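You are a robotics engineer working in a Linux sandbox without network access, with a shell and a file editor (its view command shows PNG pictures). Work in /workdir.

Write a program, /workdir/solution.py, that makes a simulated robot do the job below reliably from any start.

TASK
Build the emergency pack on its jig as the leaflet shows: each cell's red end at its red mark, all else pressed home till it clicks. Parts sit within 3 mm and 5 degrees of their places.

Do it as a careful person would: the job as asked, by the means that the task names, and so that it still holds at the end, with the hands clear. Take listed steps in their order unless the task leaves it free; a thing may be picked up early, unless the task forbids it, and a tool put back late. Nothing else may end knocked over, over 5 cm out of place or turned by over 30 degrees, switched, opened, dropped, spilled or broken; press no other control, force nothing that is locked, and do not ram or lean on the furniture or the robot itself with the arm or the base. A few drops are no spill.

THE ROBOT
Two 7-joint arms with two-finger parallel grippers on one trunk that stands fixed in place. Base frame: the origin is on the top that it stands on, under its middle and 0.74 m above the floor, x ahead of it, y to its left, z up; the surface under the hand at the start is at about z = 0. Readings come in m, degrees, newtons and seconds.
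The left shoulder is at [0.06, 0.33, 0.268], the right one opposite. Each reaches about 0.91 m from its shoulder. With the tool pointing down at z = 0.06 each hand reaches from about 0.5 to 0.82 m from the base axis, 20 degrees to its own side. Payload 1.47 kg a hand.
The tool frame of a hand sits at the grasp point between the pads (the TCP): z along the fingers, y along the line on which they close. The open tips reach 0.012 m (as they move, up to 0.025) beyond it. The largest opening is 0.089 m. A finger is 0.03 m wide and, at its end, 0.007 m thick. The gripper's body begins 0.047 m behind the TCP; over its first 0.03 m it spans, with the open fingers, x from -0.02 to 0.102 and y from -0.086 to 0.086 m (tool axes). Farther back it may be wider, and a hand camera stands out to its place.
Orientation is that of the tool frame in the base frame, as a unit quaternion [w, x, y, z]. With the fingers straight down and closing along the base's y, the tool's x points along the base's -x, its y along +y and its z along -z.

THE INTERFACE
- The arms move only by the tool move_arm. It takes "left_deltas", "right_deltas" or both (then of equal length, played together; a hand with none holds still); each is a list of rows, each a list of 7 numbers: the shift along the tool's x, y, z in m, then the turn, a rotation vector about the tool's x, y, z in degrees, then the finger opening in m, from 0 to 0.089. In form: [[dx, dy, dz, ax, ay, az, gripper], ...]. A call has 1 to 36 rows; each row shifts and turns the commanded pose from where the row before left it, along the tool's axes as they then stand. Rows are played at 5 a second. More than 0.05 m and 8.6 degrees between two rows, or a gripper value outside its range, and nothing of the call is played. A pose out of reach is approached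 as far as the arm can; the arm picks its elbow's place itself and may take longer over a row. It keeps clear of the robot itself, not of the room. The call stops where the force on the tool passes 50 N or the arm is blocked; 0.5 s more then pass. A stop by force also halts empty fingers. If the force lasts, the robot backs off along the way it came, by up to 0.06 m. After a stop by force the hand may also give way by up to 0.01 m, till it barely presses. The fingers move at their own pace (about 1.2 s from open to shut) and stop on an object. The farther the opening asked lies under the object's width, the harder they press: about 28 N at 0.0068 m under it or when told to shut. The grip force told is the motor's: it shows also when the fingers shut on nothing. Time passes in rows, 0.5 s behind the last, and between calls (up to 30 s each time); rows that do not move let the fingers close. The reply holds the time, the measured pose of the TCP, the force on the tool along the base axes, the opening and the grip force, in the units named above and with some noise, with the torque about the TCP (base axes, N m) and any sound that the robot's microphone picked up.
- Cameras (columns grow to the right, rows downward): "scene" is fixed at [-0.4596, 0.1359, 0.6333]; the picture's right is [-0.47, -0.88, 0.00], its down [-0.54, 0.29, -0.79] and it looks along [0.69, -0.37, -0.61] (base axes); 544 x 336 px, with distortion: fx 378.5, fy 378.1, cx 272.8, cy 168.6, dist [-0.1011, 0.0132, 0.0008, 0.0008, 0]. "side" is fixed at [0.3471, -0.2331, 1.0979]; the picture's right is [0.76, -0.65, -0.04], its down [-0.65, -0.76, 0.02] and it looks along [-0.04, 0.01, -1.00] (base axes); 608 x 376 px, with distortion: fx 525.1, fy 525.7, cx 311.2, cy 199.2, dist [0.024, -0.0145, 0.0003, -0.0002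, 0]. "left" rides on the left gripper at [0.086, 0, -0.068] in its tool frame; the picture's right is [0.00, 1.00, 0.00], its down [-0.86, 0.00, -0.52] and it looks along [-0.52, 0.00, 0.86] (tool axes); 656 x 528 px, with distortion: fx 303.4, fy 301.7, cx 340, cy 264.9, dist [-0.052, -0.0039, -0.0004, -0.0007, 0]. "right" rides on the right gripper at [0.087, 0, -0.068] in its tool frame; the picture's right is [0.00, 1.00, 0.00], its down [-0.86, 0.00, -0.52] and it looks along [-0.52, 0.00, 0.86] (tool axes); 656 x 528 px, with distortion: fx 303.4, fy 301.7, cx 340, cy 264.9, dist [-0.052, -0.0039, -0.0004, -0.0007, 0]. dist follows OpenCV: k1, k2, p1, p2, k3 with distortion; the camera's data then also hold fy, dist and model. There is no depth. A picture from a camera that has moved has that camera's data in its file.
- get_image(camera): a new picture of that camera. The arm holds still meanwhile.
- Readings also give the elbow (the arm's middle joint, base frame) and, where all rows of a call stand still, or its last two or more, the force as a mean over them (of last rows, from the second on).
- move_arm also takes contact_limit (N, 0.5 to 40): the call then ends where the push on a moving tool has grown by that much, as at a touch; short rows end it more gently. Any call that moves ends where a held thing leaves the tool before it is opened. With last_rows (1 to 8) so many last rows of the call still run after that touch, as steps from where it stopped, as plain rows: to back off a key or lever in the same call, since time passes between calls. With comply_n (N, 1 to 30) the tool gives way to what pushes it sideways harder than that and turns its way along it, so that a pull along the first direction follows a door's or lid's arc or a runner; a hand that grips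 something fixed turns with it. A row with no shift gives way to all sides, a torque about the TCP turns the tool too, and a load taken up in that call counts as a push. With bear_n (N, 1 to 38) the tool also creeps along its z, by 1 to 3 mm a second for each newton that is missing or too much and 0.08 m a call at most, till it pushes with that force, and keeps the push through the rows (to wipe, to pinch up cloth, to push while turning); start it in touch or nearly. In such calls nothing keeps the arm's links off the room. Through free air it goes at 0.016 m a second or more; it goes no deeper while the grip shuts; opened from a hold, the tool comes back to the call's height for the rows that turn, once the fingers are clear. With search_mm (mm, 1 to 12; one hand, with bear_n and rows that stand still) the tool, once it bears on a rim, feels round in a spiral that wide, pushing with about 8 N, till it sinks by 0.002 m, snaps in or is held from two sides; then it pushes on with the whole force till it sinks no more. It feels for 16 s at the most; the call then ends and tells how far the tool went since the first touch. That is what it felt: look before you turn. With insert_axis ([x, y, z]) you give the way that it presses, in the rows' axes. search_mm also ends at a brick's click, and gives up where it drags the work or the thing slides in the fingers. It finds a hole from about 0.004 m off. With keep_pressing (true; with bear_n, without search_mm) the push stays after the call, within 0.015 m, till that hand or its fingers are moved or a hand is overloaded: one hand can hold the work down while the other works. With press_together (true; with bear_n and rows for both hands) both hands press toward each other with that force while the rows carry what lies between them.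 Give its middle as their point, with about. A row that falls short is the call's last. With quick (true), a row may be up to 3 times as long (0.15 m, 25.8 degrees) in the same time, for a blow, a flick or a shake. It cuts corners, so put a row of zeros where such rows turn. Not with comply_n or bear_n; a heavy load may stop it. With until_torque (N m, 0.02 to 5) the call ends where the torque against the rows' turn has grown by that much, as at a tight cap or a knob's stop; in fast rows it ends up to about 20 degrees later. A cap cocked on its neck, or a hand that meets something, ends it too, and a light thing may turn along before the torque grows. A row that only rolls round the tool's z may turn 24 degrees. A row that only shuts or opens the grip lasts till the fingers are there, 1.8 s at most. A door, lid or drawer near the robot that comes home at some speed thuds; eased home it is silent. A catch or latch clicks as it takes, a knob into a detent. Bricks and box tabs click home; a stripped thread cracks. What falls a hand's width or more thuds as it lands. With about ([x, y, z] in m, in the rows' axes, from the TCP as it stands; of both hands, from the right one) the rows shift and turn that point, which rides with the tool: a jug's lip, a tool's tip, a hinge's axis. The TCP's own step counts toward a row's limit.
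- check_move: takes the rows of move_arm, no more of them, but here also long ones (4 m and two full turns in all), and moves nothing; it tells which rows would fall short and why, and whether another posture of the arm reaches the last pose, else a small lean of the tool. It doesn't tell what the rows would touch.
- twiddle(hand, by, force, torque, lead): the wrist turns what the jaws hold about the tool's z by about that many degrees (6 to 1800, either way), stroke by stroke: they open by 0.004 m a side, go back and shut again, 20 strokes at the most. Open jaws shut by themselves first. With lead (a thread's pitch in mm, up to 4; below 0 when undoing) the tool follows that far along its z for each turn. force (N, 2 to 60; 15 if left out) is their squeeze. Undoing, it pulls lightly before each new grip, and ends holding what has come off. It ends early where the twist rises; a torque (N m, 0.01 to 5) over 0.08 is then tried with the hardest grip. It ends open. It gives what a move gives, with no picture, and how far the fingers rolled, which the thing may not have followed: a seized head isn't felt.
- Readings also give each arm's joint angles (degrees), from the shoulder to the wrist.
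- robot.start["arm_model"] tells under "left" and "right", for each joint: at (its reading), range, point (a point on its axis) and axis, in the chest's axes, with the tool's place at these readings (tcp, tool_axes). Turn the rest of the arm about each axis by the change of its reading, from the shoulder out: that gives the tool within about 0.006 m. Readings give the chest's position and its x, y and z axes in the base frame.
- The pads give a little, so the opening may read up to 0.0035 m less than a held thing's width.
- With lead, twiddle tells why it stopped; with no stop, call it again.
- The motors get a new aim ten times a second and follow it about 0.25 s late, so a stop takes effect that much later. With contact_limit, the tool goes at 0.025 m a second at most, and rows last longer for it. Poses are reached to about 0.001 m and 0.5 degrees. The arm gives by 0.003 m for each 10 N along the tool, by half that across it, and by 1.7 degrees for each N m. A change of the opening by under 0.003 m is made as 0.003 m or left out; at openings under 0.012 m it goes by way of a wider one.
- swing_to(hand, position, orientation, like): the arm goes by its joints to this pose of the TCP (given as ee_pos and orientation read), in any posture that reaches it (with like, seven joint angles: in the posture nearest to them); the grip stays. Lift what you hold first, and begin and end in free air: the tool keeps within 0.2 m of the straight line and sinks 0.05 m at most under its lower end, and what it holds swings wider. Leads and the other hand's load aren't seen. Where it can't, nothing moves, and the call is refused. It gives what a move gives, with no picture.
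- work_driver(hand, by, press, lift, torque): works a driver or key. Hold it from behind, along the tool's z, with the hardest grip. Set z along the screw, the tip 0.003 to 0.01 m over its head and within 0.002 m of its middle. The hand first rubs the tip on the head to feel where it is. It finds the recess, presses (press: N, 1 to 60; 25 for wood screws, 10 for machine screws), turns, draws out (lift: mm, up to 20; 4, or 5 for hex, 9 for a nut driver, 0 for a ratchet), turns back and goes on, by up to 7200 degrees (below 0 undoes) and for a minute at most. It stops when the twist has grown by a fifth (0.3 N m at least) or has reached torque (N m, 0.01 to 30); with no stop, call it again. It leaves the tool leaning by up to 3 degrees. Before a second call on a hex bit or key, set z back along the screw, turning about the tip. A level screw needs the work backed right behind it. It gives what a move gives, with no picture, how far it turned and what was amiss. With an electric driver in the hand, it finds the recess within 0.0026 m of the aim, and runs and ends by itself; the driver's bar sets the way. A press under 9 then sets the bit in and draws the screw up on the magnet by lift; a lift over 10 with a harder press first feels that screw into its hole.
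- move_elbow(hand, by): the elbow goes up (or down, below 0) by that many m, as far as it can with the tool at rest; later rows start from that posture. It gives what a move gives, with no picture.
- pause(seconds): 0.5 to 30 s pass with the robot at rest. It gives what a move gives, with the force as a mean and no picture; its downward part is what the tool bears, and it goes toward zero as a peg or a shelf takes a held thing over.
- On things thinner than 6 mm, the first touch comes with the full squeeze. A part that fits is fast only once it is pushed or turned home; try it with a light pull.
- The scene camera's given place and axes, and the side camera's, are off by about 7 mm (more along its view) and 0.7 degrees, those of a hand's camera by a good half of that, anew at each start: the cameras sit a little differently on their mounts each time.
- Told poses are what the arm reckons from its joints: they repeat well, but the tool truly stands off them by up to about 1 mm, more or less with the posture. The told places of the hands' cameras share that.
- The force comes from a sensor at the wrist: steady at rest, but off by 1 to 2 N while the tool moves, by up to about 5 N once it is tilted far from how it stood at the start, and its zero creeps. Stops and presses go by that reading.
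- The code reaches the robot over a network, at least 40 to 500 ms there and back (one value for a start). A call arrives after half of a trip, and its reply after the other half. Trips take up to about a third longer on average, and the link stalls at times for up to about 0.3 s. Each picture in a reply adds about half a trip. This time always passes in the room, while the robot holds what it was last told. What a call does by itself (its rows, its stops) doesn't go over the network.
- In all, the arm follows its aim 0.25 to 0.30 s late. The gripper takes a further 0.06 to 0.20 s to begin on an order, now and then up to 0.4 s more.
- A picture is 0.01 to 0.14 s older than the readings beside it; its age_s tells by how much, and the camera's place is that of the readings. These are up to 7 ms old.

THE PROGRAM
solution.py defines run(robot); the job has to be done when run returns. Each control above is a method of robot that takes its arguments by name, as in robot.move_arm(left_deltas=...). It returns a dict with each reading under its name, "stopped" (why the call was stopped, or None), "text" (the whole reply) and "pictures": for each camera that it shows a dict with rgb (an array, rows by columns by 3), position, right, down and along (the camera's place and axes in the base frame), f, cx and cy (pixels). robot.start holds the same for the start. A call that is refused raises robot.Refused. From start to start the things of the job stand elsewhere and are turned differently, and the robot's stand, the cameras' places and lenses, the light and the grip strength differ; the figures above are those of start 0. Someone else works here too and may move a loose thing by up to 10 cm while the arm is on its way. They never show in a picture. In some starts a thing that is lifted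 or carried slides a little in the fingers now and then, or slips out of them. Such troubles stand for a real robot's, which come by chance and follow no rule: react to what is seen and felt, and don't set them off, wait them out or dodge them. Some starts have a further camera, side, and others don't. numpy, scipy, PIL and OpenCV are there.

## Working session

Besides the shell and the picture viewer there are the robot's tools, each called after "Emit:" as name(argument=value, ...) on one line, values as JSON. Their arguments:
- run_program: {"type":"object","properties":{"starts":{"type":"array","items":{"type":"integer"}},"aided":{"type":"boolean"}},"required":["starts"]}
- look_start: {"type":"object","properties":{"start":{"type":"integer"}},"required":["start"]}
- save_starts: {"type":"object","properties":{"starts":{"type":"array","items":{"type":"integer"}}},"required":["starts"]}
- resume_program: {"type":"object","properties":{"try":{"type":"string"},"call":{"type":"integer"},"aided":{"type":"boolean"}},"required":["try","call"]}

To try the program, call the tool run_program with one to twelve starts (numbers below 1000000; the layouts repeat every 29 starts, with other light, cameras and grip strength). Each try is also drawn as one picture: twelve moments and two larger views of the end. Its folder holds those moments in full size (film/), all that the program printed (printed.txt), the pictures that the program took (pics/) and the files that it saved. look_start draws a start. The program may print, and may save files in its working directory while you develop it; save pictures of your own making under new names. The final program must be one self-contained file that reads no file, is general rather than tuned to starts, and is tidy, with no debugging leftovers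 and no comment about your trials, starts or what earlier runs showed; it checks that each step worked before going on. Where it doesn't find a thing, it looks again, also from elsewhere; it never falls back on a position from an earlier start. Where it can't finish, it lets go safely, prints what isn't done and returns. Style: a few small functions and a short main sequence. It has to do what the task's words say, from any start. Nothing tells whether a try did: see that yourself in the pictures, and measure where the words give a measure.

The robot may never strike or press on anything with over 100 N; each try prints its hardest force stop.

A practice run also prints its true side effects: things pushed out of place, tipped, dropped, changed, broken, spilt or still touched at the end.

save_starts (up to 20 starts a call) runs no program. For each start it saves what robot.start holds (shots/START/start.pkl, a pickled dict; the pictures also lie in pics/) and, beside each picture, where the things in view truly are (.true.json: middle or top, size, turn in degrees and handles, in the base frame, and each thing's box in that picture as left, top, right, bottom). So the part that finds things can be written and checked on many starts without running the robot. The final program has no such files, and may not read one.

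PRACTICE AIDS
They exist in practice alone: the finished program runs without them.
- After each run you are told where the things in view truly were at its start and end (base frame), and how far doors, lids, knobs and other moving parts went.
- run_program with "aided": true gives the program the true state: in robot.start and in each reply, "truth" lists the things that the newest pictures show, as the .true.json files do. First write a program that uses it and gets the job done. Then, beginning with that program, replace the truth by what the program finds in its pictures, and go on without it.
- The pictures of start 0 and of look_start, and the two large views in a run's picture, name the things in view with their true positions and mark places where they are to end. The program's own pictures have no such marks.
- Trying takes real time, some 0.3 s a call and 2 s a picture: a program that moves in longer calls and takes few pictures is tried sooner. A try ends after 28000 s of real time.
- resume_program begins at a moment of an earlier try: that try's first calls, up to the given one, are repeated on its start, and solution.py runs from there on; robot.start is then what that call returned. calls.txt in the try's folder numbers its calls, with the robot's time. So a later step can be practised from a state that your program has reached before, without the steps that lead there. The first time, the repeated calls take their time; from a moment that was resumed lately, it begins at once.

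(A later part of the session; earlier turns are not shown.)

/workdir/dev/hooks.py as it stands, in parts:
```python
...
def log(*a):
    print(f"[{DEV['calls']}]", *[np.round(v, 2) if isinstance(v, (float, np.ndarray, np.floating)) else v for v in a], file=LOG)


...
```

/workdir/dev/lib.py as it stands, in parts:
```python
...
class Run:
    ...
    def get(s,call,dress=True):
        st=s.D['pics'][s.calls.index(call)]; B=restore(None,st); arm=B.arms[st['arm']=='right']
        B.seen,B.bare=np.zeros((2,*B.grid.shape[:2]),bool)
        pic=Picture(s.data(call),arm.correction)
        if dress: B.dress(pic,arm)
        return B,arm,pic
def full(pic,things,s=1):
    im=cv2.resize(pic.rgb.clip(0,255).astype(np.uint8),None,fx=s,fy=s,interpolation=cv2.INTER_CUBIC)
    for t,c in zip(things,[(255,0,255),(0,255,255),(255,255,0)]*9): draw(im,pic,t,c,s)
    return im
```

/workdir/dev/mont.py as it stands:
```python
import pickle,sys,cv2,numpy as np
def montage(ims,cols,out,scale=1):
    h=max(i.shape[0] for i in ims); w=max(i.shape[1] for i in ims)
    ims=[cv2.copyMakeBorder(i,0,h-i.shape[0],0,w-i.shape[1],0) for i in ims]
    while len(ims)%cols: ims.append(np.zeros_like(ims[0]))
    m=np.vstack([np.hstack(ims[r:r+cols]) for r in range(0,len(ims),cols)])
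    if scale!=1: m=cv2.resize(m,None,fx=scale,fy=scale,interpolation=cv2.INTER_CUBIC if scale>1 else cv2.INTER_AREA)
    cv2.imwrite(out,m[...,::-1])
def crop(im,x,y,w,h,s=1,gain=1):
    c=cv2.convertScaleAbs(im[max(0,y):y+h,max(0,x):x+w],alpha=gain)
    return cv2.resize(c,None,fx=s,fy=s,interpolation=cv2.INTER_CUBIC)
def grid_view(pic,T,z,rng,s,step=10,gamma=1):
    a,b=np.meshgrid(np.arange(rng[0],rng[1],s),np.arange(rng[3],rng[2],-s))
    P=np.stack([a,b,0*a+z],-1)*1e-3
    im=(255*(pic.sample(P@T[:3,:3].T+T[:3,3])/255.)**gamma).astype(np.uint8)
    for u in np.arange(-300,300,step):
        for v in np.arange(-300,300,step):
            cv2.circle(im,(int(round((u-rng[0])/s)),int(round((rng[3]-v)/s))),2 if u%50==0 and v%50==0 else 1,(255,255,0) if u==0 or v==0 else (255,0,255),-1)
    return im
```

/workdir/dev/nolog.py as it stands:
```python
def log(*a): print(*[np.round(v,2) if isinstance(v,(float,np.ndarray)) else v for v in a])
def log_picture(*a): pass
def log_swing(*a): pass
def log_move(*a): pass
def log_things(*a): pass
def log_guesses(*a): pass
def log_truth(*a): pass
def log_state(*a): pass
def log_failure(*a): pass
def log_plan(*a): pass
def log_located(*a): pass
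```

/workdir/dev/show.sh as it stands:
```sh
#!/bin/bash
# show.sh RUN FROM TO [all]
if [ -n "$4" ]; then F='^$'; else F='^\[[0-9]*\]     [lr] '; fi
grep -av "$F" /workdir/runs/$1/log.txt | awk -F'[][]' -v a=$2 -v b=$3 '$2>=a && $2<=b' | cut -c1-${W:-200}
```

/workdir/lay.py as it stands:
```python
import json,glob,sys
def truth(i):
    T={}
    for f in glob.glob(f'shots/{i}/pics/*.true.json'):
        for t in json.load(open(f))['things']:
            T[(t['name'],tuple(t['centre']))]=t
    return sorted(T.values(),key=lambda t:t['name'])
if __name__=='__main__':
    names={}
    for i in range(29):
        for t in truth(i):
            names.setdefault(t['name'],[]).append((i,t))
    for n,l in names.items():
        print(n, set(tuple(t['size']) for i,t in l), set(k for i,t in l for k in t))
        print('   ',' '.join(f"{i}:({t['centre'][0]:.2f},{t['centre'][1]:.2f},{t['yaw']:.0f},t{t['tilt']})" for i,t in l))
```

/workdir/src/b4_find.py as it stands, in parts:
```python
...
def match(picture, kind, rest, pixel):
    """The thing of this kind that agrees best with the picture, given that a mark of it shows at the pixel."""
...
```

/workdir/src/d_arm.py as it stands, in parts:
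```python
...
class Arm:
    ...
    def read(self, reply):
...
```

```bash
cd /workdir && W=220 dev/show.sh 027_start11 300 326 all; W=220 dev/show.sh 027_start11 490 512 all
./r <<'E'
from lib import *
R=Run(27,11)
ims=[]
for c in (300,310,318,490,504,512):
    B,arm,pic=R.get(c); ims.append(full(pic,[],1))
im=np.vstack([np.hstack(ims[:3]),np.hstack(ims[3:])])
cv2.imwrite('/tmp/a.png',im[...,::-1])
E
```

```text
[300] hold [ 0.12 -0.33  0.32] [ 0.   -0.   -0.04] 0.73
[300] parent [ 0.41 -0.1  -0.62  0.1   0.09 -0.02 -0.43 -0.33 -0.03  0.    0.   -0.29] 0.81
[301]     l 1 [0.14 0.18 0.17]  z 78.1 e [-0.3 -0.3 -0.4] F [ 0.6  0.4 -0.1] w 12.9 28.2 
[302]     l 5 [ 0.05 -0.07 19.8 ] {'contact_limit': 5} z 57.4 e [-0.4  0.   0.5] F [0.5 0.6 0. ] w 12.9 27.8 
[302] aim [-0.45  0.04 -8.86] [0.1  0.09 0.15]
[303]     l 12 [ 0.03 -0.04 11.4 ] {'contact_limit': 3} z 54.5 e [-0.1 -0.4 -8. ] F [0.3 0.5 0. ] w 12.9 28.0 stopped in row 7 (left hand): touch
[303] touch [-0.14 -0.38 -5.97]
[304]     l 8 [ 0.  -0.   0.4] {'bear_n': 10} z 52.4 e [ 0.3 -0.9  1.7] F [-1.   2.9 11. ] w 12.9 28.2 
[304] press 10 [ 0.14 -1.29 -3.87] [0.41 0.23 0.15]
[305]     l 8 [-0.   0.   0.4] {'bear_n': 17} z 48.6 e [-0.   0.3  3.4] F [ 0.9  0.1 13.3] w 12.9 27.5 heard: snap
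[305] press 17 [ 0.13 -1.02 -0.07] [0.82 0.16 0.15]
[306]     l 8 [-0.   0.   0.4] {'bear_n': 18} z 48.6 e [ 0.  -0.  -0.4] F [ 0.9  0.3 15.7] w 12.9 28.0 
[306] home [ 0.13 -1.02 -0.07] [0.87 0.31 0.15]
[307]     l 8 [-0.   0.   0.4] {'bear_n': 2} z 48.6 e [-0.7  1.8 -0.4] F [ 2.  -1.2  2.6] w 12.9 27.5 
[308]     l 1 [0. 0. 0.]  z 47.9 e [-0.3  1.9  0.7] F [ 0.7 -0.9  2.7] w 18.2 0.1 
[309]     l 3 [ -0.01  -0.16 -36.  ]  z 82.9 e [-1.   1.7  1.7] F [0.2 0.8 0.1] w 18.2 0.0 
[310] sits [ 0.15  0.09 -0.92 -0.03 -0.   -0.12] [-0.49  0.56  4.27 -1.47 -1.99  0.15] 0.34 [0.14]
[310] truth orange mains terminal [ 0.89  4.31 10.37] yaw 136.0 -40.92 tilt 11
[311]     l 2 [ 0.56 -0.74 16.64]  z 66.6 e [-0.3  1.2  1.4] F [0.3 0.5 0. ] w 18.2 0.0 
[312]     l 1 [0. 0. 0.]  z 66.7 e [-0.4  1.3  1.3] F [0.1 0.3 0.1] w 13.2 27.5 
[313]     l 13 [ 0.03 -0.04 12.4 ] {'contact_limit': 3} z 66.4 e [ -0.4   1.2 -10.8] F [0.1 0.5 1.1] w 13.2 28.0 stopped in row 3 (left hand): touch
[313] top touch [-0.38  1.18 -8.83]
[314]     l 8 [ 0.  -0.   0.4] {'bear_n': 20} z 62.1 e [ 0.4 -1.   3.9] F [-0.5  1.9 16.9] w 13.2 28.2 
[315]     l 8 [-0.   0.   0.4] {'bear_n': 2} z 61.8 e [-0.9  4.8 -0.1] F [ 0.6 -0.3  2.6] w 13.2 28.2 
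[316]     l 2 [  0.1    0.16 -26.  ]  z 86.5 e [0.3 0.2 1.3] F [ 0.5  0.4 -0.6] w 13.2 27.7 
[317]     l 1 [0. 0. 0.]  z 87.6 e [ 0.1 -0.1  0.2] F [0.3 0.2 0. ] w 25.1 0.1 
[318] sits [-0.07 -0.33 -0.44  0.04  0.11  0.02] [ 0.02  0.03  1.73  0.02  0.02 -0.01] 0.01 [0.01]
[318] truth orange mains terminal [-3.11 13.31  6.37] yaw 139.0 -40.92 tilt 1
[319]     l 2 [ 0.85 -5.04 19.81]  z 67.3 e [-0.5  0.4  0.7] F [0.2 0.2 0.9] w 25.1 0.1 
[320]     l 1 [0. 0. 0.]  z 67.2 e [-0.8  0.3  0.8] F [0.3 0.6 0.3] w 0.0 22.1 
[321]     l 13 [ 0.03 -0.04 12.4 ] {'contact_limit': 3} z 65.2 e [-0.5  0.1 -9.6] F [0.5 0.6 0.8] w 0.0 22.1 stopped in row 5 (left hand): touch
[321] top touch [-0.52  0.1  -7.64]
[322]     l 8 [ 0.  -0.   0.4] {'bear_n': 20} z 64.5 e [ 0.4 -2.7  0.3] F [ 0.7  1.6 20.1] w 0.0 21.8 
[323]     l 8 [0.  0.  0.4] {'bear_n': 2} z 64.9 e [-0.7  4.8 -0.8] F [-0.3 -0.3  2.9] w 0.0 22.0 
[324]     l 2 [ -0.13   0.28 -26.  ]  z 90.1 e [-0.6  0.   0.8] F [ 0.4  0.3 -0.1] w 0.0 22.6 
[325]     l 1 [0. 0. 0.]  z 90.0 e [-0.4  0.1  0.9] F [0.2 0.5 0. ] w 24.8 0.1 
[326] sits [-0.01 -0.36 -0.46  0.04  0.13  0.05] [ 0.03  0.08  3.52 -0.12 -0.04 -0.02] 0.06 [0.01]
[326] truth orange mains terminal [-4.11 16.31  6.37] yaw 139.0 -40.92 tilt 4
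[326] STATE 6 cord grip t 641.3 cpu 73.1
[490] hold [-0.17 -0.45 -0.16] [ 0.   -0.    0.01] 0.96
[490] parent [ 1.26 -0.12  0.26 -0.05 -0.19 -0.19 -0.3  -1.21  0.03  0.    0.    0.12] 0.73
[491]     l 1 [-0.99  1.26  0.24]  z 81.5 e [-0.7  0.4  0.2] F [0.6 0.  0.1] w 11.9 28.1 
[492]     l 6 [ 0.01 -0.03 23.4 ] {'contact_limit': 5} z 59.4 e [-0.6  0.6 -1.1] F [-0.2  0.7  2.5] w 11.9 27.7 
[492] aim [ -0.6    0.66 -10.55] [ 0.24  0.21 -0.25]
[493]     l 12 [ 0.   -0.02 11.4 ] {'contact_limit': 3} z 55.8 e [-0.7  0.4 -8.9] F [0.3 0.3 1.4] w 11.9 28.1 stopped in row 6 (left hand): touch
[493] touch [-0.65  0.44 -6.95]
[494]     l 8 [-0.   0.   0.4] {'bear_n': 10} z 55.6 e [-0.4  0.6 -0.2] F [-0.2  1.9 10.2] w 11.9 27.8 
[494] press 10 [-1.05  1.05 -6.75] [-0.18  0.02 -0.14]
[495]     l 8 [-0.  -0.   0.4] {'bear_n': 17} z 55.6 e [ 0.   0.  -0.4] F [-1.5  1.4 17.1] w 11.9 27.6 
[495] press 17 [-1.05  1.05 -6.75] [-0.39 -0.07 -0.04]
[496]     l 8 [ 0.  -0.   0.4] {'bear_n': 2} z 55.5 e [ 1.6 -3.8 -0.3] F [0.4 0.5 1.1] w 11.9 28.0 
[497]     l 4 [0. 0. 0.] {'bear_n': 12, 'search_mm': 4} z 49.7 e [2.7 1.5 5.8] F [0.2 0.7 2. ] w 11.9 27.9 the left tool went since the first touch: [0.002, 0.0022, -0.0058] | stopped in row 4 (left hand): it sank and be
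[497] search [ 3.3  -1.27 -0.85] [-0.25 -0.64 -0.04]
[498]     l 1 [-0.93  0.36  0.01]  z 49.8 e [-0.8  0.4 -0.1] F [-0.2  0.6  1. ] w 11.9 27.9 
[499]     l 8 [0.  0.  0.4] {'bear_n': 24} z 48.5 e [-0.5  0.9  0.8] F [-1.6  3.9 24.4] w 11.9 27.8 heard: snap
[499] press 24 [ 1.86 -0.03  0.35] [-0.66 -0.58  0.11]
[500]     l 8 [ 0.   -0.01  0.4 ] {'bear_n': 18} z 48.6 e [ 0.  -0.3 -0.5] F [ 1.2 -0.2 18.3] w 11.9 28.1 
[500] home [ 1.88 -0.31  0.25] [-0.81 -0.52 -0.04]
[501]     l 8 [ 0.   -0.01  0.4 ] {'bear_n': 2} z 48.5 e [ 0.6 -0.9 -0.3] F [ 2.2 -1.8  0.9] w 11.9 27.5 
[502]     l 1 [0. 0. 0.]  z 47.8 e [ 0.6 -2.1  0.7] F [ 1.1 -0.8  2.2] w 16.8 0.0 
[503]     l 3 [ -0.34   0.4  -36.  ]  z 83.9 e [0.7 1.  0.6] F [ 7.  -5.6 -3. ] w 18.5 3.5 
[504] sits [ 0.77 -0.65 -0.23 -0.04 -0.05 -0.12] [ 0.01 -0.01 -0.03  0.04  0.04 -0.01] 0.06 [0.02]
[504] truth cord grip [ 2.93 -1.79 34.5 ] yaw 139.0 -40.92 tilt 7
[505]     l 2 [-2.31  1.02 19.25]  z 63.8 e [ 0.4 -2.6  1.5] F [0.3 0.6 0.1] w 16.8 0.1 
[506]     l 1 [0. 0. 0.]  z 63.8 e [ 0.3 -2.6  1.5] F [0.4 0.5 0.1] w 0.0 22.7 
[507]     l 13 [ 0.   -0.02 12.4 ] {'contact_limit': 3} z 56.3 e [ 0.2 -2.3 -3.4] F [0.3 0.5 1.1] w 0.0 22.4 stopped in row 10 (left hand): touch
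[507] top touch [ 0.18 -2.28 -1.43]
[508]     l 8 [0.   0.01 0.4 ] {'bear_n': 20} z 56.0 e [-0.   0.3 -0.1] F [-2.   1.9 20.4] w 0.0 22.0 
[509]     l 8 [ 0.  -0.   0.4] {'bear_n': 2} z 56.2 e [ 1.  -3.8 -0.6] F [ 1.6 -1.   2.9] w 0.0 22.1 
[510]     l 2 [ -0.01  -0.23 -26.  ]  z 81.9 e [ 0.3 -1.   0.3] F [0.5 0.4 0.1] w 0.0 22.5 
[511]     l 1 [0. 0. 0.]  z 81.9 e [ 0.3 -0.9  0.3] F [0.4 0.3 0. ] w 24.1 0.1 
[512] sits [ 0.74 -0.34 -0.19 -0.23 -0.16 -0.14] [-0.31  0.2   0.61 -0.29 -0.33  0.23] 0.61 [0.01]
[512] truth cord grip [-0.07  1.21  0.5 ] yaw 139.0 -40.92 tilt 0
[512] STATE 8 cell t 996.8 cpu 89.13
```

View /tmp/a.png

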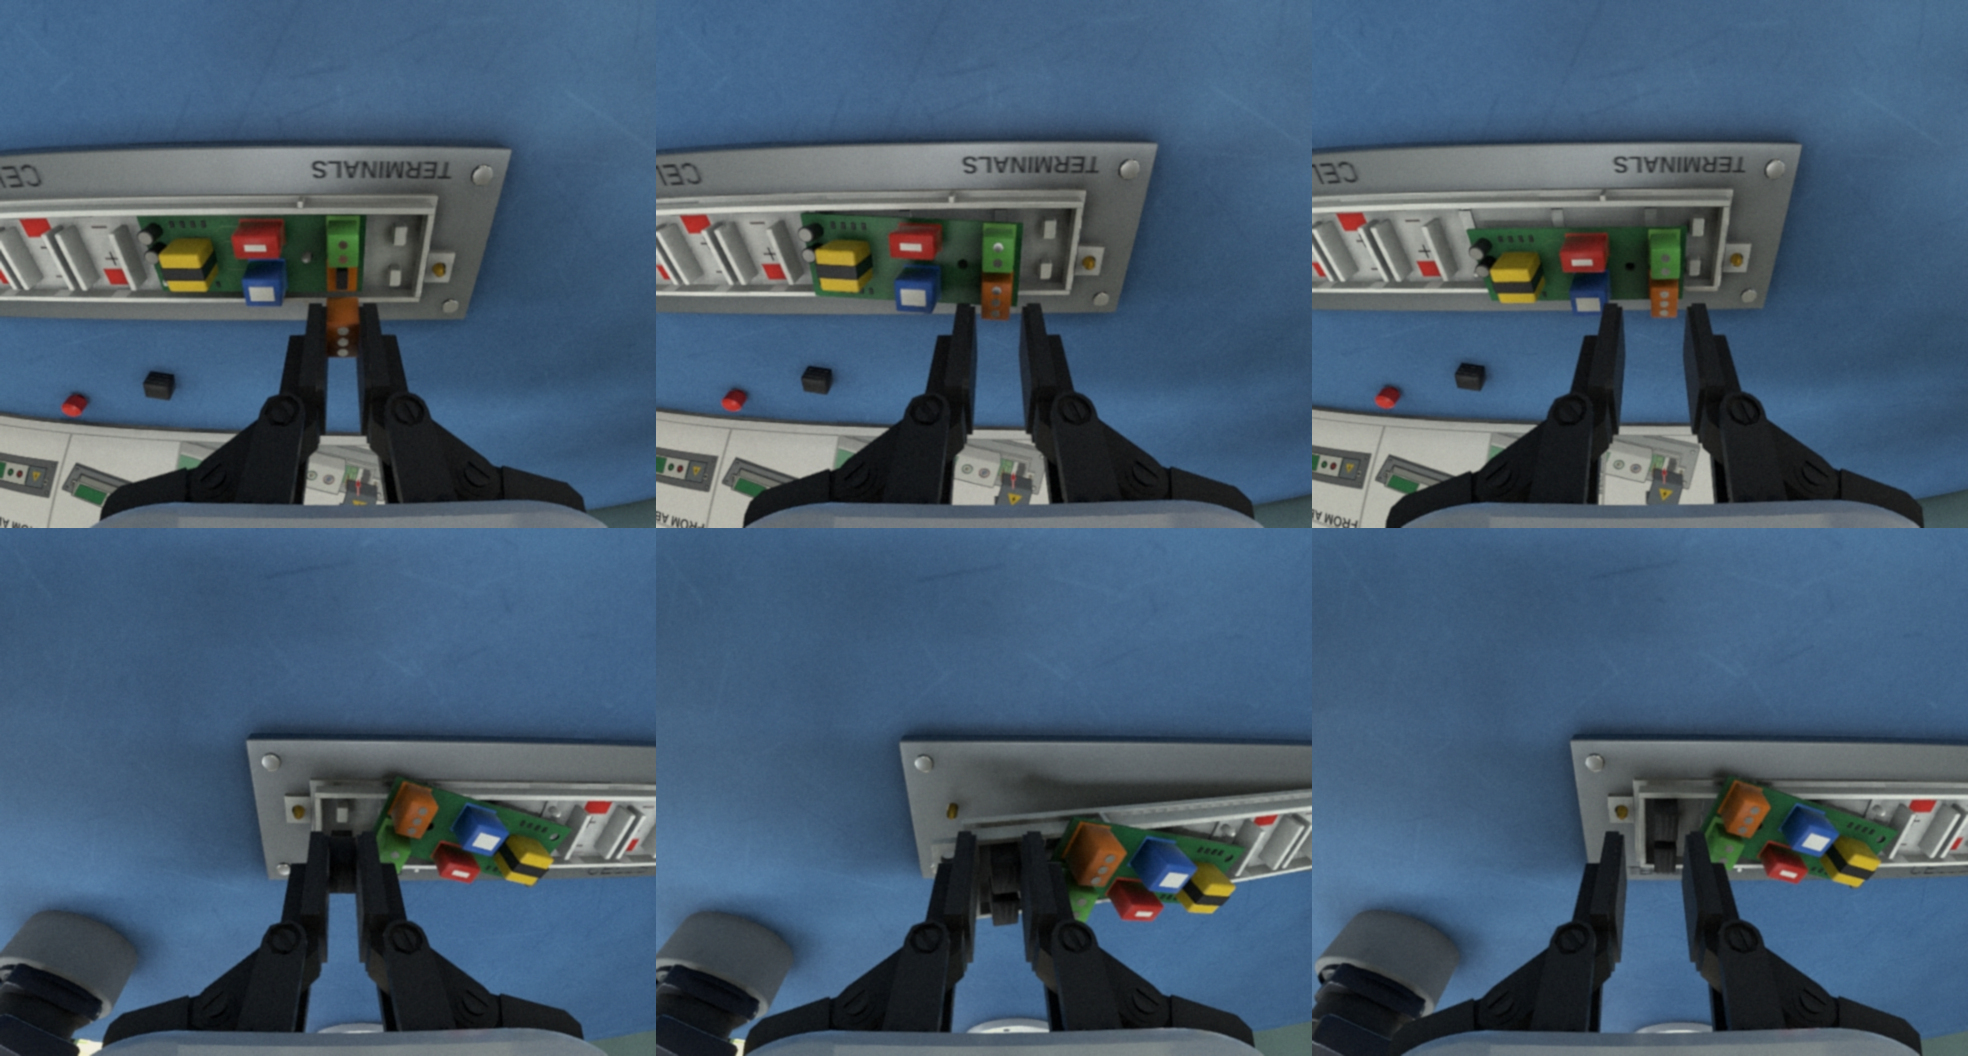

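```bash
cd /workdir && W=200 dev/show.sh 027_start8 398 545 all | grep -av "over \|plan \|things"
```

```text
[398]     r 1 [0. 0. 0.]  z 48.0 e [-0.5 -0.4  0.7] F [1.8 1.8 1. ] w 16.8 0.1 
[399]     r 3 [  0.21  -0.15 -36.  ]  z 82.2 e [-1.2  2.1  2.5] F [ 0.8 -0.5 -0.9] w 16.8 0.0 
[400] sits [-0.04 -0.14  0.39  0.15 -0.09  0.09] [-0.07 -0.54  2.81 -0.91  0.2   0.49] 0.52 [0.01]
[400] truth cord grip [-0.11 -0.03  0.5 ] yaw -93.0 -92.8 tilt 0
[400] STATE 8 cell t 696.2 cpu 45.42
[401]     r 2 [  0.1   -0.07 -17.6 ] {'contact_limit': 15} z 100.0 e [-0.7  2.   2.3] F [ 0.7 -0.8 -0.8] w 16.8 0.1 
[402]     l 1 [0. 0. 0.]  z 413.5 e [-0.2 -0.1  0.3] F [ 0.4  1.1 -0.1] w 88.7 0.1 
[408]     l 1 [0. 0. 0.]  z 52.6 e [  2.6  -3.5 -25.1] F [ 4.3  9.9 31.7] w 68.8 20.5 
[409] SWING left [ 10.58  71.6    3.1  -67.4   14.2    3.2   -0.6 ] stopped (left hand): the held thing left the tool; the commanded pose is now the measured one
[409] FAILURE 1 the left arm was stopped: stopped (left hand): the held thing left the tool; the commanded pose is now the measured one
[410]     l 2 [  9.02  -0.02 -28.61] {'contact_limit': 15} z 89.7 e [ 0.1  1.  10.8] F [0.5 1.1 0. ] w 54.8 0.0 
[411]     l 1 [0. 0. 0.]  z 89.7 e [ 0.1  0.9 10.8] F [ 0.4  1.2 -0.1] w 88.7 0.0 
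[414]     l 1 [0. 0. 0.]  z 50.6 e [  2.7  -3.7 -22.9] F [ 1.9  8.7 30.2] w 76.0 20.3 
[415] SWING left [  9.27  69.68   1.9  -63.57  15.9    0.19 -49.09] stopped (left hand): the held thing left the tool; the commanded pose is now the measured one
[415] FAILURE 2 the left arm was stopped: stopped (left hand): the held thing left the tool; the commanded pose is now the measured one
[416]     l 2 [  8.9    0.08 -28.44] {'contact_limit': 15} z 89.2 e [ 1.2  1.4 11.7] F [ 0.4  1.  -0.5] w 54.8 0.0 
[417]     l 1 [0. 0. 0.]  z 89.1 e [ 1.1  1.4 11.8] F [ 0.4  1.1 -0.4] w 88.7 0.0 
[420]     l 1 [0. 0. 0.]  z 64.8 e [-0.5 -0.7  0.5] F [ 0.7  1.  -0.5] w 34.8 0.2 
[424]     l 1 [ 6.88 -0.16  9.88]  z 65.2 e [ 0.2  0.4 -0.3] F [0.5 1.  0.3] w 34.8 0.1 
[424] truth yellow cell [0.16 0.15 0.05] yaw -93.0 -92.85 tilt 9
[425]     l 6 [12.    0.   20.78] {'contact_limit': 6} z 40.8 e [-0.3 -0.3  0.4] F [ 0.6  1.3 -0.2] w 34.8 0.1 
[426]     l 1 [0. 0. 0.]  z 41.0 e [-0.4 -0.1  0.2] F [0.5 0.5 0.3] w 22.7 27.7 
[427]     l 3 [-18.    -0.   -31.18]  z 76.8 e [ 0.3 -0.4  0.1] F [ 0.9  1.1 -0.6] w 22.7 27.5 
[429]     l 9 [16.45 -0.01 28.61] {'contact_limit': 6} z 40.6 e [-0.1 -0.1 -0.1] F [ 0.8  1.2 -0.4] w 22.7 27.9 
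[430]     l 8 [ 2.49 -0.    4.33] {'contact_limit': 4} z 36.8 e [-1.   0.4 -0.9] F [0.9 2.1 2.5] w 22.7 28.1 
[431]     l 1 [0. 0. 0.]  z 35.5 e [-0.2  0.3  0.1] F [ 1.   1.  -0.1] w 30.5 0.1 
[432]     l 3 [-17.95   0.01 -31.21]  z 71.4 e [ 0.6 -0.2 -0.2] F [ 0.9  1.2 -0.2] w 30.5 0.1 
[433]     l 2 [-14.26   0.01 -24.79] {'contact_limit': 15} z 100.8 e [-0.3 -0.1 -0.6] F [ 0.7  1.1 -0.1] w 30.5 0.0 
[434]     l 1 [0. 0. 0.]  z 100.3 e [-0.2 -0.2 -0.1] F [ 0.7  1.2 -0.2] w 88.7 0.2 
[437]     l 1 [0. 0. 0.]  z 59.6 e [ 0.2 -0.1 -0.1] F [ 0.6  1.4 -0.3] w 54.8 0.1 
[441]     l 1 [ 0.38  0.62 12.  ]  z 56.5 e [-0.1  0.4  0. ] F [0.6 1.1 0.1] w 54.8 0.0 
[441] truth yellow cell [-0.08  1.27 -0.45] yaw -58.0 -58.46 tilt 11
[442]     l 7 [ 0.  0. 24.] {'contact_limit': 6} z 32.4 e [-0.  -0.5  0.1] F [0.7 1.3 0.3] w 54.8 0.1 
[443]     l 1 [0. 0. 0.]  z 32.8 e [ 0.2 -0.5 -0.3] F [0.8 1.4 0.4] w 42.8 27.7 
[444]     l 3 [ -0.  -0. -36.]  z 68.4 e [0.4 0.2 0.1] F [ 0.8  1.3 -0.4] w 42.8 27.5 
[446] hold [-0.29  0.01 -0.05] [-0.   -0.    0.21] 0.83
[446] parent [ 0.1   0.15 -0.33 -0.    0.02 -0.05  0.34 -0.13  0.01  0.    0.    0.02] 0.84
[447]     l 1 [ 0.75 -0.02  0.38]  z 79.2 e [0.2 0.1 0.1] F [ 0.5  1.2 -0.5] w 42.8 27.6 
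[448]     l 5 [ 0.06 -0.03 17.1 ] {'contact_limit': 5} z 62.1 e [0.1 0.1 0.1] F [ 0.9  1.1 -0.4] w 42.8 27.2 
[448] aim [ -0.     0.18 -15.93] [-0.05  0.06 -0.13]
[449]     l 18 [ 0.07 -0.04 18.  ] {'contact_limit': 3} z 48.7 e [ 0.6  0.  -4.5] F [0.4 1.7 0.7] w 42.8 27.1 stopped in row 16 (left hand): touch
[449] touch [ 0.64  0.02 -2.53]
[450]     l 8 [ 0.  -0.   0.4] {'bear_n': 10} z 46.6 e [ 0.1 -0.3  1.7] F [0.5 1.8 8.7] w 42.8 27.4 
[450] press 10 [ 0.74 -0.29 -0.43] [ 0.04  0.3  -0.13]
[451]     l 8 [-0.  -0.   0.4] {'bear_n': 18} z 46.6 e [-0.1 -0.1 -0.4] F [-0.1  3.7 18.4] w 42.8 27.4 
[451] home [ 0.63 -0.38 -0.43] [ 0.04  0.62 -0.13]
[452]     l 8 [-0.  -0.   0.4] {'bear_n': 2} z 46.8 e [-1.8  1.  -0.6] F [ 0.8 -1.1  2.5] w 42.8 27.4 
[453] hold [-0.06  0.    0.02] [ 0.    0.   -0.11] 0.67
[453] engaged [-0.1   1.08  0.39]
[454]     l 1 [0. 0. 0.]  z 45.7 e [-0.8  0.   1.1] F [ 0.7  1.  -0.1] w 48.0 0.0 
[455]     l 3 [  0.2   -0.21 -36.  ]  z 81.9 e [-1.   0.5  0.9] F [0.6 1.5 0.1] w 48.0 0.1 
[456] sits [-0.23  0.38 -0.73 -0.09 -0.11 -0.02] [ 0.15 -0.01  0.28  0.03 -0.56  0.15] 0.71 [0.26]
[456] truth yellow cell [ 0.7   0.47 -0.2 ] yaw -93.0 -92.8 tilt 12
[456] STATE 9 cell t 790.1 cpu 51.17
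[457]     l 2 [  0.1  -0.1 -18.1] {'contact_limit': 15} z 100.3 e [-0.7 -0.2  0.6] F [0.6 1.1 0. ] w 48.0 0.1 
[458]     l 1 [0. 0. 0.]  z 100.2 e [-0.5 -0.2  0.7] F [0.6 1.1 0.1] w 88.5 0.1 
[463]     r 1 [0. 0. 0.]  z 414.3 e [ 0.6  0.4 -0.5] F [ 0.5 -0.8 -1.2] w 54.8 0.1 
[466]     r 1 [ 4.93 -0.57 11.71]  z 57.6 e [-0.4 -0.3 -0.6] F [ 0.1 -0.8 -0.9] w 54.8 0.0 
[468]     r 1 [-3.21 -0.53  2.89]  z 57.5 e [-0.1 -0.1 -0.7] F [ 0.2 -0.8 -1.1] w 54.8 0.0 
[470]     r 1 [ 0.98  0.24 -0.89]  z 57.6 e [-0.7 -0.4 -0.4] F [ 0.3 -1.  -1.2] w 54.8 0.1 
[470] truth yellow cell [ 0.21 -6.77  0.05] yaw -93.0 -92.04 tilt 9
[471]     r 6 [16.06 -0.   17.84] {'contact_limit': 6} z 33.4 e [-0.4 -0.4 -0.3] F [ 0.3 -0.8 -1.2] w 54.8 0.1 
[472]     r 1 [0. 0. 0.]  z 33.5 e [-0.5 -0.2 -0.4] F [ 0.3 -0.8 -0.9] w 43.2 27.2 
[473]     r 3 [-24.09   0.   -26.75]  z 68.9 e [-0.   0.1  0. ] F [ 0.3 -1.  -1.7] w 43.2 27.3 
[477] hold [ 5.01  0.4  -3.93] [-0.04 -2.45  0.09] 0.42
[477] parent [-0.91  0.04 -0.47  0.02 -0.03  0.02 -0.46 -0.14 -0.05  0.    0.   -0.14] 0.81
[478]     r 1 [-4.12 -0.63  4.35]  z 80.5 e [0.1 0.6 0.2] F [ 0.7 -0.8 -1.6] w 43.2 27.5 
[479] hold [ 0.03 -0.01 -0.04] [-0.   -0.    0.07] 0.81
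[479] parent [-1.12  0.1  -0.47  0.02 -0.1   0.02 -0.57 -0.18 -0.08  0.    0.   -0.11] 0.82
[480]     r 1 [ 0.33  0.04 -0.07]  z 80.4 e [-0.3  0.3  0.4] F [ 0.9 -0.8 -1.6] w 43.2 26.7 
[481]     r 5 [ 3.18  0.07 18.68] {'contact_limit': 5} z 61.7 e [-0.5  0.1  0.2] F [ 0.9 -0.9 -1.7] w 43.2 26.6 
[481] aim [ -3.19   0.08 -15.56] [-0.2   0.01  0.12]
[482]     r 19 [ 3.02  0.07 17.74] {'contact_limit': 3} z 48.5 e [-0.6  0.3 -4.6] F [ 1.2 -0.6 -2. ] w 43.2 27.1 stopped in row 16 (right hand): touch
[482] touch [-0.28  0.29 -2.67]
[483]     r 8 [0.07 0.   0.39] {'bear_n': 10} z 48.1 e [ 0.   0.1 -0. ] F [-0.2 -1.2  9.8] w 43.2 27.1 
[483] press 10 [-0.2   0.39 -2.28] [-0.12  0.25 -0.05]
[484]     r 8 [0.07 0.   0.39] {'bear_n': 18} z 48.0 e [-0.4  0.  -0.2] F [ 0.  -3.1 18.8] w 43.2 26.8 
[484] home [-0.58  0.41 -2.11] [-0.36  0.67 -0.11]
[485]     r 8 [ 0.06 -0.    0.4 ] {'bear_n': 2} z 48.1 e [-1.  -1.3 -0.3] F [ 0.7 -0.5  2.9] w 43.2 27.0 
[486] hold [-0.11  0.01 -0.02] [ 0.    0.   -0.08] 0.75
[486] engaged [-0.5  -1.    2.21]
[487]     r 1 [0. 0. 0.]  z 48.1 e [ 0.  0. -0.] F [ 0.9 -1.1 -1.3] w 48.0 0.0 
[488]     r 3 [ -5.94  -0.12 -35.51]  z 81.9 e [-1.5 -1.6  2.5] F [ 0.6 -1.  -1.3] w 48.0 0.1 
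[489] sits [-0.14  0.82 -0.54 -0.13 -0.12 -0.04] [-0.83 -0.1   1.84 -0.06 -0.46  0.39] 0.9 [0.16]
[489] truth yellow cell [-1.57  0.68  2.8 ] yaw 87.0 87.2 tilt 42
[489] STATE 10 cell t 840.2 cpu 53.49
[490]     r 2 [ -3.1   -0.06 -18.51] {'contact_limit': 15} z 100.8 e [-1.1 -0.8  2.3] F [ 0.7 -0.7 -1.3] w 48.0 0.1 
[496]     l 1 [0. 0. 0.]  z 27.5 e [0.1 0.  0.7] F [ 0.7  1.1 -0.2] w 54.5 0.1 
[500]     l 1 [ 6.07  0.15 10.35]  z 57.0 e [ 0.2 -0.4  0.1] F [ 0.5  1.2 -0.1] w 54.5 0.1 
[500] truth yellow cell [0.46 0.6  0.05] yaw -93.0 -93.47 tilt 9
[501]     l 6 [12.   -0.   20.78] {'contact_limit': 6} z 33.1 e [-0.4 -0.7  0.3] F [ 0.4  1.  -0.5] w 54.5 0.0 
[502]     l 1 [0. 0. 0.]  z 32.7 e [ 0.3 -0.1  0.4] F [0.7 0.8 0. ] w 43.2 27.4 
[503]     l 3 [-18.     0.   -31.18]  z 69.2 e [-0.1 -0.1  0.1] F [ 0.8  0.9 -0.7] w 43.2 27.6 
[506] hold [ 0.07 -0.53 -0.02] [ 0.    0.   -0.01] 0.82
[506] parent [-0.63  0.02 -0.46  0.03 -0.03 -0.02 -0.32 -0.09 -0.03  0.    0.   -0.1 ] 0.92
[507]     l 1 [0.9  0.23 0.47]  z 80.0 e [0.4 0.5 0.4] F [ 0.6  0.8 -0.6] w 43.2 27.5 
[508]     l 5 [ 0.01 -0.05 18.95] {'contact_limit': 5} z 60.4 e [0.2 0.3 1. ] F [ 0.5  1.  -0.5] w 43.2 27.3 
[508] aim [  0.18   0.38 -14.99] [ 0.08 -0.03 -0.33]
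[509]     l 18 [ 0.01 -0.05 18.  ] {'contact_limit': 3} z 48.1 e [-0.1  0.4 -4.7] F [0.8 0.8 0.1] w 43.2 26.9 stopped in row 16 (left hand): touch
[509] touch [-0.11  0.36 -2.69]
[510]     l 8 [ 0.  -0.   0.4] {'bear_n': 10} z 45.8 e [-0.6  0.4  1.9] F [0.6 1.3 7.3] w 43.2 27.6 
[510] press 10 [-0.68  0.79 -0.38] [-0.09 -0.35 -0.25]
[511]     l 8 [ 0.  -0.   0.4] {'bear_n': 18} z 45.6 e [-0.1  0.  -0.2] F [-0.7  1.7 17.1] w 43.2 27.2 
[511] home [-0.78  0.79 -0.18] [-0.01 -0.44 -0.17]
[512]     l 8 [ 0.  -0.   0.4] {'bear_n': 2} z 46.1 e [ 1.5 -0.6 -0.9] F [1.3 0.2 3. ] w 43.2 27.0 
[513] hold [-0.12 -0.   -0.04] [-0.   -0.   -0.03] 0.74
[513] engaged [0.46 0.12 0.33]
[514]     l 1 [0. 0. 0.]  z 44.9 e [ 0.4 -1.6  1.2] F [-0.6  0.6  2.5] w 48.0 0.2 
[515]     l 3 [ -0.3    0.21 -36.  ]  z 80.2 e [ 1.7 -0.6  1.9] F [ 0.5  1.1 -0.1] w 48.0 0.1 
[516] sits [-0.12  0.58 -0.24 -0.19  0.01 -0.04] [ 0.12  0.27 -0.42 -0.2   0.24 -0.45] 0.87 [0.19]
[516] truth yellow cell [1.05 1.89 0.8 ] yaw -93.0 -92.8 tilt 20
[516] STATE 11 lid t 886.1 cpu 55.04
[517]     l 2 [ -0.17   0.12 -20.29] {'contact_limit': 15} z 100.5 e [ 0.9 -0.2  1.9] F [ 0.6  0.9 -0.3] w 48.0 0.1 
[518]     l 1 [0. 0. 0.]  z 100.2 e [ 0.9 -0.2  2.2] F [ 0.6  1.  -0.2] w 88.5 0.1 
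[521]     l 1 [0. 0. 0.]  z 105.0 e [-0.2 -0.1  0.3] F [0.7 1.2 0. ] w 69.5 0.2 
[525]     l 1 [ 0.9   0.01 12.  ]  z 56.3 e [ 0.6 -0.3 -1. ] F [0.6 1.  0.4] w 69.5 0.1 
[525] truth long pack lid [-0.08  0.83  0.  ] yaw 86.0 85.75 tilt 0
[526]     l 7 [ 0.  0. 24.] {'contact_limit': 6} z 31.1 e [-0.5 -0.3  0.2] F [0.5 1.  0.1] w 69.5 0.0 
[527]     l 1 [0. 0. 0.]  z 31.6 e [ 0.3 -0.6 -0.3] F [0.6 0.7 0.2] w 58.0 27.7 
[528]     l 3 [ -0.  -0. -36.]  z 66.8 e [ 0.  -0.2  0.5] F [ 0.5  1.3 -0.6] w 58.0 27.0 
[531] hold [ 0.98 -0.62 -0.34] [ 0.   -0.    0.07] 0.66
[531] parent [0. 0. 0. 0. 0. 0. 0. 0. 0. 0. 0. 0.] 0.0
[532]     l 1 [-0.98  0.62  0.34]  z 79.4 e [-0.  -0.2  0.5] F [ 0.7  1.  -0.5] w 58.0 27.6 
[533]     l 7 [ 0.07 -0.   24.95] {'contact_limit': 5} z 54.5 e [-0.3 -0.1  0.5] F [ 0.6  1.  -0.1] w 58.0 27.1 
[533] aim [-0.35 -0.13 -9.53] [0.01 0.32 0.06]
[534]     l 12 [ 0.03 -0.   12.  ] {'contact_limit': 3} z 46.8 e [-0.5 -0.1 -3.8] F [0.3 1.6 0.6] w 58.0 26.9 stopped in row 11 (left hand): touch
[534] touch [-0.53 -0.13 -1.83]
[535]     l 8 [ 0.  -0.   0.4] {'bear_n': 10} z 46.5 e [-0.1  0.2 -0.1] F [-0.3  2.9 10.2] w 58.0 27.5 
[535] press 10 [-0.62  0.08 -1.53] [ 0.   -0.    0.06]
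[536]     l 8 [ 0.  -0.   0.4] {'bear_n': 17} z 45.5 e [ 0.7 -0.4  0.6] F [ 0.2  2.2 16.1] w 58.0 27.5 heard: snap
[536] press 17 [ 0.06 -0.35 -0.53] [-0.08  0.08  0.06]
[537]     l 8 [ 0.  -0.   0.4] {'bear_n': 18} z 45.5 e [-0.   0.  -0.4] F [ 0.1  1.2 17.4] w 58.0 27.5 
[537] home [ 0.06 -0.35 -0.53] [-0.08 -0.08  0.06]
[538]     l 8 [ 0.  -0.   0.4] {'bear_n': 2} z 45.5 e [ 0.9 -0.3 -0.4] F [ 1.1 -1.4  1.6] w 58.0 27.2 
[539]     l 1 [0. 0. 0.]  z 44.2 e [ 1.2 -0.5  1.3] F [0.5 0.8 0.1] w 63.3 0.0 
[540]     l 3 [ -0.1   0.  -36. ]  z 80.9 e [ 1.7 -0.3  0.6] F [ 0.4  0.7 -0.1] w 63.3 0.2 
[541] sits [-0.15  0.56 -0.13 -0.11 -0.01  0.02] [-0.21  0.35  0.17  0.28 -0.39 -0.11] 0.9 [0.34]
[541] truth long pack lid [-0.38  0.22  0.3 ] yaw -93.0 -92.8 tilt 0
[542]     l 2 [ -0.06   0.   -19.75] {'contact_limit': 15} z 100.2 e [ 1.6 -0.4  1. ] F [ 0.5  0.7 -0.3] w 63.3 0.1 
[543]     l 1 [0. 0. 0.]  z 99.8 e [ 1.9 -0.5  1.4] F [ 0.4  0.7 -0.3] w 88.7 0.1 
```

```bash
cd /workdir && grep -a -h "'bear_n': 2}" runs/027*/log.txt runs/024*/log.txt | sed -e 's/.* e \[/[/' | cut -c1-60 | awk '{print}' | python3 -c "
import sys,re,numpy as np
E=np.array([[float(v) for v in re.findall(r'-?\d+\.\d*',l)[:6]] for l in sys.stdin])
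print(len(E)); print(np.percentile(abs(E),[50,75,90,97,100],axis=0).round(1))"; grep -a "heard\|stopped" runs/027_start5/calls.txt | head -3; sed -n 100,104p runs/027_start5/calls.txt | cut -c1-400
```

```text
220
[[1.  1.  0.6 1.4 1.4 2. ]
 [1.5 1.9 0.8 2.2 2.  2.6]
 [2.6 3.5 1.5 2.6 2.5 3.2]
 [3.9 4.2 3.5 2.9 2.8 4.1]
 [4.9 6.5 5.9 3.1 4.2 5.1]]
100 177.6 s swing_to
101 177.7 s get_image
102 178.9 s move_arm
103 180.3 s move_arm
104 183.2 s move_arm
```

```bash
cd /workdir && cat > dev/rel.py <<'E'
import re,glob,sys,numpy as np
num=lambda s:[float(v) for v in re.findall(r'-?\d+\.\d*',s)]
rows={}
for f in sorted(sum([glob.glob(f'runs/{p}*/log.txt') for p in sys.argv[1:]],[])):
    L=open(f,errors='ignore').read().split('\n'); kind=None; zero=None
    M=[]
    for l in L:
        if 'STATE' in l: kind=l.split()[2]+' '+l.split()[3]
        m=re.match(r'\[(\d+)\]     ([lr]) (\d+) \[(.*?)\] (.*?)z (\S+) e \[(.*?)\] F \[(.*?)\] w (\S+) (\S+)',l)
        if m: M.append(dict(kind=kind,call=int(m[1]),arm=m[2],d=num(m[4]),opt=m[5],z=float(m[6]),e=np.array(num(m[7])),F=np.array(num(m[8])),w=float(m[9]),g=float(m[10])))
    for a,b,c in zip(M,M[1:],M[2:]):
        if "'bear_n': 2}" in a['opt'] and b['g']<5 and c['d'][2]<-30:
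            rows.setdefault(a['kind'],[]).append((f[5:-8],b['call'],b['arm'],(a['e']+b['e'])[:2].round(1),(a['e']+c['e'])[:2].round(1),(b['F']-c['F']).round(1)))
for k in sorted(rows,key=lambda k:int(k.split()[0])):
    r=rows[k]; print(k,'y after open',[float(x[3][1]) for x in r],'\n     y after rise',[float(x[4][1]) for x in r],'\n     Fside',[float(np.hypot(*x[5][:2]).round(1)) for x in r],'\n     Fz',[float(x[5][2]) for x in r])
E
python3 dev/rel.py 024 027; grep -a "truth green lamp" runs/027_start8/log.txt; W=200 dev/show.sh 027_start10 0 999 | grep -a -B12 -A8 "top touch" | head -60
```

```text
0 case y after open [-1.7, 1.6, 0.0, -1.0, -1.4, -0.9, 1.6, 1.5, 1.4, -1.6, 1.7] 
     y after rise [-2.3, 0.8, 1.5, -2.1, -1.6, -1.3, 1.6, 1.0, 0.7, -2.3, 1.5] 
     Fside [0.5, 0.3, 0.3, 0.2, 0.1, 0.3, 0.1, 0.2, 0.4, 0.1, 0.2] 
     Fz [2.7, 0.4, 0.3, 0.1, 0.1, 0.1, 0.0, 1.9, 3.1, -0.2, 0.1]
1 board y after open [-2.5, -2.0, -3.4, 2.8, -2.6, 2.6, 0.7, 2.6, -2.7, 3.4, 1.6] 
     y after rise [-2.7, -2.0, -2.8, 2.5, -3.1, 3.0, 0.5, 2.6, -2.7, 3.6, 2.3] 
     Fside [0.1, 0.4, 0.3, 0.1, 0.4, 0.0, 0.2, 0.1, 0.2, 0.1, 0.1] 
     Fz [0.3, 0.1, 0.2, -0.2, 0.2, 0.3, 0.4, -0.2, 0.0, 0.1, 0.2]
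2 fuse y after open [-0.8, 2.4, 2.5, -1.9, -3.5, 2.5, 3.7, -0.7, -2.0, -2.6, -1.1] 
     y after rise [-1.2, 3.8, 3.1, -2.0, -3.8, 2.8, 3.4, -1.8, -2.3, -3.0, -1.6] 
     Fside [0.4, 1.5, 0.4, 0.1, 0.4, 0.5, 0.2, 0.9, 0.8, 0.7, 1.3] 
     Fz [0.1, 2.6, 0.4, 0.3, 0.2, 0.3, 0.9, 2.7, 1.9, 0.8, 1.3]
3 relay y after open [2.3, -0.9, -1.3, -0.6, 1.8, -0.6, 1.4, -1.6, -2.7, -0.3, 1.5] 
     y after rise [2.9, -1.8, -1.2, -1.3, 1.8, -1.2, 3.0, -1.7, -2.9, -0.3, 3.0] 
     Fside [0.3, 0.6, 0.1, 0.3, 0.0, 0.1, 0.7, 2.2, 0.4, 0.2, 1.1] 
     Fz [-0.2, 1.0, 0.2, -0.4, 2.6, -0.2, 4.2, 1.3, -0.2, 0.0, 2.6]
4 green y after open [-0.1, 0.0, -1.2, 2.7, -2.2, -2.7, -4.1, -2.5, -2.4, -3.5, 2.4] 
     y after rise [0.1, -0.3, -1.2, 3.0, -2.5, -2.8, -3.3, -2.4, -1.5, -4.6, 2.4] 
     Fside [0.3, 0.4, 0.2, 0.9, 0.6, 1.0, 1.3, 0.4, 0.8, 1.9, 1.0] 
     Fz [0.3, 1.3, 0.1, 1.5, 0.9, 2.2, 3.1, 2.3, 2.0, 2.2, 1.7]
5 orange y after open [-0.2, -0.7, -1.9, 2.9, -1.2, 3.7, 2.6, -2.4, -1.0, 2.4] 
     y after rise [-0.7, -1.0, -2.1, 3.2, -1.1, 3.5, 1.7, -2.9, -0.8, 2.8] 
     Fside [0.2, 0.3, 0.1, 1.1, 0.6, 1.8, 1.4, 0.3, 0.4, 0.8] 
     Fz [1.6, 0.5, 0.1, 2.1, 0.0, 2.6, 1.9, 2.3, 0.2, 2.1]
6 cord y after open [-1.6, -0.7, -2.5, -2.6, -0.8, -2.7, 1.9, 2.0, -0.3, 2.4] 
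     y after rise [-1.5, -1.3, -1.7, -2.4, -0.3, -2.9, 1.7, 2.3, -1.4, 2.5] 
     Fside [0.2, 2.7, 0.3, 0.4, 1.6, 0.7, 0.4, 0.1, 0.5, 1.5] 
     Fz [0.1, 1.9, 0.7, 3.9, 0.3, 1.7, 0.5, 1.5, -0.3, 2.0]
7 cord y after open [-3.1, -0.6, -1.1, 2.6, -0.8, -3.0, 2.3, -1.6, -1.0, 0.5] 
     y after rise [-3.7, -0.7, -2.0, 1.7, -0.5, 0.1, 2.3, -2.1, -0.7, 3.0] 
     Fside [0.5, 2.1, 0.7, 0.2, 2.6, 7.6, 0.5, 1.4, 2.0, 2.5] 
     Fz [0.0, 0.5, 0.1, 0.7, 0.1, 5.2, 0.6, 2.3, 0.4, 1.9]
8 cell y after open [-0.5, 2.5, 1.8, 2.5, 2.6, 4.2, 2.1, -1.1, 1.8, 1.0] 
     y after rise [-1.3, 1.8, 1.6, 1.6, 2.6, 3.8, 2.8, -1.9, 2.0, 1.5] 
     Fside [2.1, 0.2, 1.3, 0.6, 0.2, 0.9, 0.4, 1.0, 0.8, 0.5] 
     Fz [3.0, -0.1, 2.8, 1.2, 0.2, 0.5, 0.4, 2.6, 1.2, -0.2]
9 cell y after open [-2.9, -1.7, -0.3, 2.3, -1.1, 4.0, -1.8, -2.0, -1.0, -1.3] 
     y after rise [-2.8, -1.9, -1.1, 2.4, -1.3, 3.8, -1.7, -2.2, -2.1, -2.9] 
     Fside [0.9, 0.5, 0.4, 0.2, 0.5, 0.4, 0.1, 0.9, 0.1, 0.3] 
     Fz [3.1, 1.4, -0.4, 0.3, 0.5, 0.0, 0.4, 1.0, -0.2, 0.0]
10 cell y after open [2.8, 3.0, 2.2, 2.2, -2.0, 3.2, 1.4, 1.6, 1.6, -2.2] 
     y after rise [2.1, 3.1, 2.4, 2.7, -2.2, 3.8, 1.3, 1.8, 1.5, -1.2] 
     Fside [1.0, 1.3, 1.7, 0.3, 1.4, 1.2, 0.1, 0.9, 0.8, 1.2] 
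     Fz [1.1, 2.6, 3.2, 0.4, 1.7, 2.2, 0.2, 1.7, 1.5, 2.6]
11 lid y after open [1.0, 1.8, 1.6, 1.6, -0.9, 1.8, -1.3, 1.4, 1.6, -0.8] 
     y after rise [3.2, 2.5, 1.8, 1.4, -1.5, 1.6, -2.1, 1.2, 1.7, -0.6] 
     Fside [0.2, 0.1, 0.2, 0.7, 0.1, 0.5, 0.4, 0.2, 0.1, 0.1] 
     Fz [0.0, 0.2, -0.1, -0.1, 0.1, -0.2, -0.1, -0.7, 0.2, 0.2]
12 cover y after open [1.8, 1.8, -0.3, 0.4, -0.1, -2.3, 1.7, 1.5, -1.9, -1.8] 
     y after rise [2.0, 2.4, -1.3, 0.4, -2.1, -2.7, 1.5, 1.8, -2.2, -1.1] 
     Fside [0.5, 0.1, 0.1, 0.2, 0.5, 0.0, 0.4, 0.1, 0.0, 0.2] 
     Fz [0.0, 0.1, 0.3, 0.0, 0.0, 0.0, 0.5, -0.2, 0.3, 0.1]
13 lens y after open [-0.8, 1.4, -1.1, 0.5, -1.2, -1.2, 1.9, -0.8, -0.8] 
     y after rise [-2.6, 1.5, -2.7, 1.8, -2.1, -1.8, 2.3, -2.0, -2.2] 
     Fside [0.2, 1.7, 2.3, 1.6, 1.9, 1.7, 1.5, 1.9, 0.2] 
     Fz [0.5, 2.6, 3.6, 3.0, 3.0, 2.6, 2.5, 3.0, -0.3]
14 button y after open [-1.8, 0.6, -2.4, -0.8, -1.0, -0.8, 0.5, -1.3, -1.0] 
     y after rise [-3.1, 1.2, -2.3, -0.8, -1.7, -1.4, 2.8, -1.5, -1.8] 
     Fside [1.4, 1.8, 1.0, 1.5, 1.7, 1.3, 1.8, 0.6, 1.7] 
     Fz [4.4, 2.5, 3.7, 3.0, 2.3, 2.5, 2.7, 3.1, 2.3]
[201] truth green lamp terminal [-0.41 -1.27  0.5 ] yaw 66.0 66.06 tilt 90
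[225] truth green lamp terminal [-0.81 -0.57 -0.03] yaw -77.0 -76.29 tilt 0
[241] truth green lamp terminal [-0.86 -0.19  0.37] yaw 87.0 87.2 tilt 0
[452] over cord grip [0.84 0.93] 0.57 [0.86]
[453] truth cord grip [-0.9   0.11  0.5 ] yaw 90.0 -90.77 tilt 0
[458] hold [-0.24 -0.12 -0.4 ] [-0.   -0.   -0.01] 0.78
[458] parent [ 0.37 -0.    0.1  -0.1   0.01 -0.03  0.54 -1.    0.    0.    0.    0.31] 0.8
[460] aim [ 0.34 -0.16 -9.1 ] [-0.01  0.33 -0.04]
[461] touch [ 1.15 -0.13 -5.4 ]
[462] press 10 [ 1.45  0.3  -1.21] [ 0.11 -0.13 -0.04]
[463] press 17 [ 1.95  0.11 -1.11] [-0.23 -0.36  0.19]
[464] press 24 [ 1.56 -0.2  -0.2 ] [-0.24 -0.13  0.19]
[465] home [ 1.56 -0.2  -0.2 ] [-0.24 -0.02  0.08]
[469] sits [ 0.11 -0.25  0.33 -0.05 -0.06 -0.07] [-0.3   0.22 18.27 -2.07  0.15 -0.2 ] 0.41 [0.11]
[469] truth cord grip [-0.26 -0.09  0.5 ] yaw 91.0 -88.9 tilt 0
[472] top touch [-0.94 -0.16 -0.37]
[477] sits [-0.09 -0.28  0.02 -0.04 -0.1  -0.14] [-0.34  0.31 18.05  0.12  0.13 -0.22] 0.14 [0.03]
[477] truth cord grip [-0.26 -0.09  0.5 ] yaw 91.0 -88.9 tilt 0
[480] top touch [ 0.67 -0.42 -0.48]
[485] sits [-0.03 -0.31  0.2  -0.07 -0.07 -0.09] [-0.44  0.65 22.38 -1.15 -0.03 -0.56] 0.3 [0.17]
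[485] truth cord grip [-0.26 -0.09  0.5 ] yaw 91.0 -88.9 tilt 0
[485] STATE 8 cell t 781.5 cpu 69.02
[489] things cell(252,-142,0.87) cell(251,-94,0.85) cell(250,-46,0.76)
[489] plan cell seat left 0.0 at [ 251.6  -141.88   14.95] pitch -0.0 
[493] over cell [0.6  0.01] 0.66 [0.94]
[494] truth yellow cell [0.49 0.47 0.05] yaw -89.0 -88.62 tilt 9
[499] hold [-0.69  0.02  0.06] [ 0.   -0.    0.05] 0.63
```

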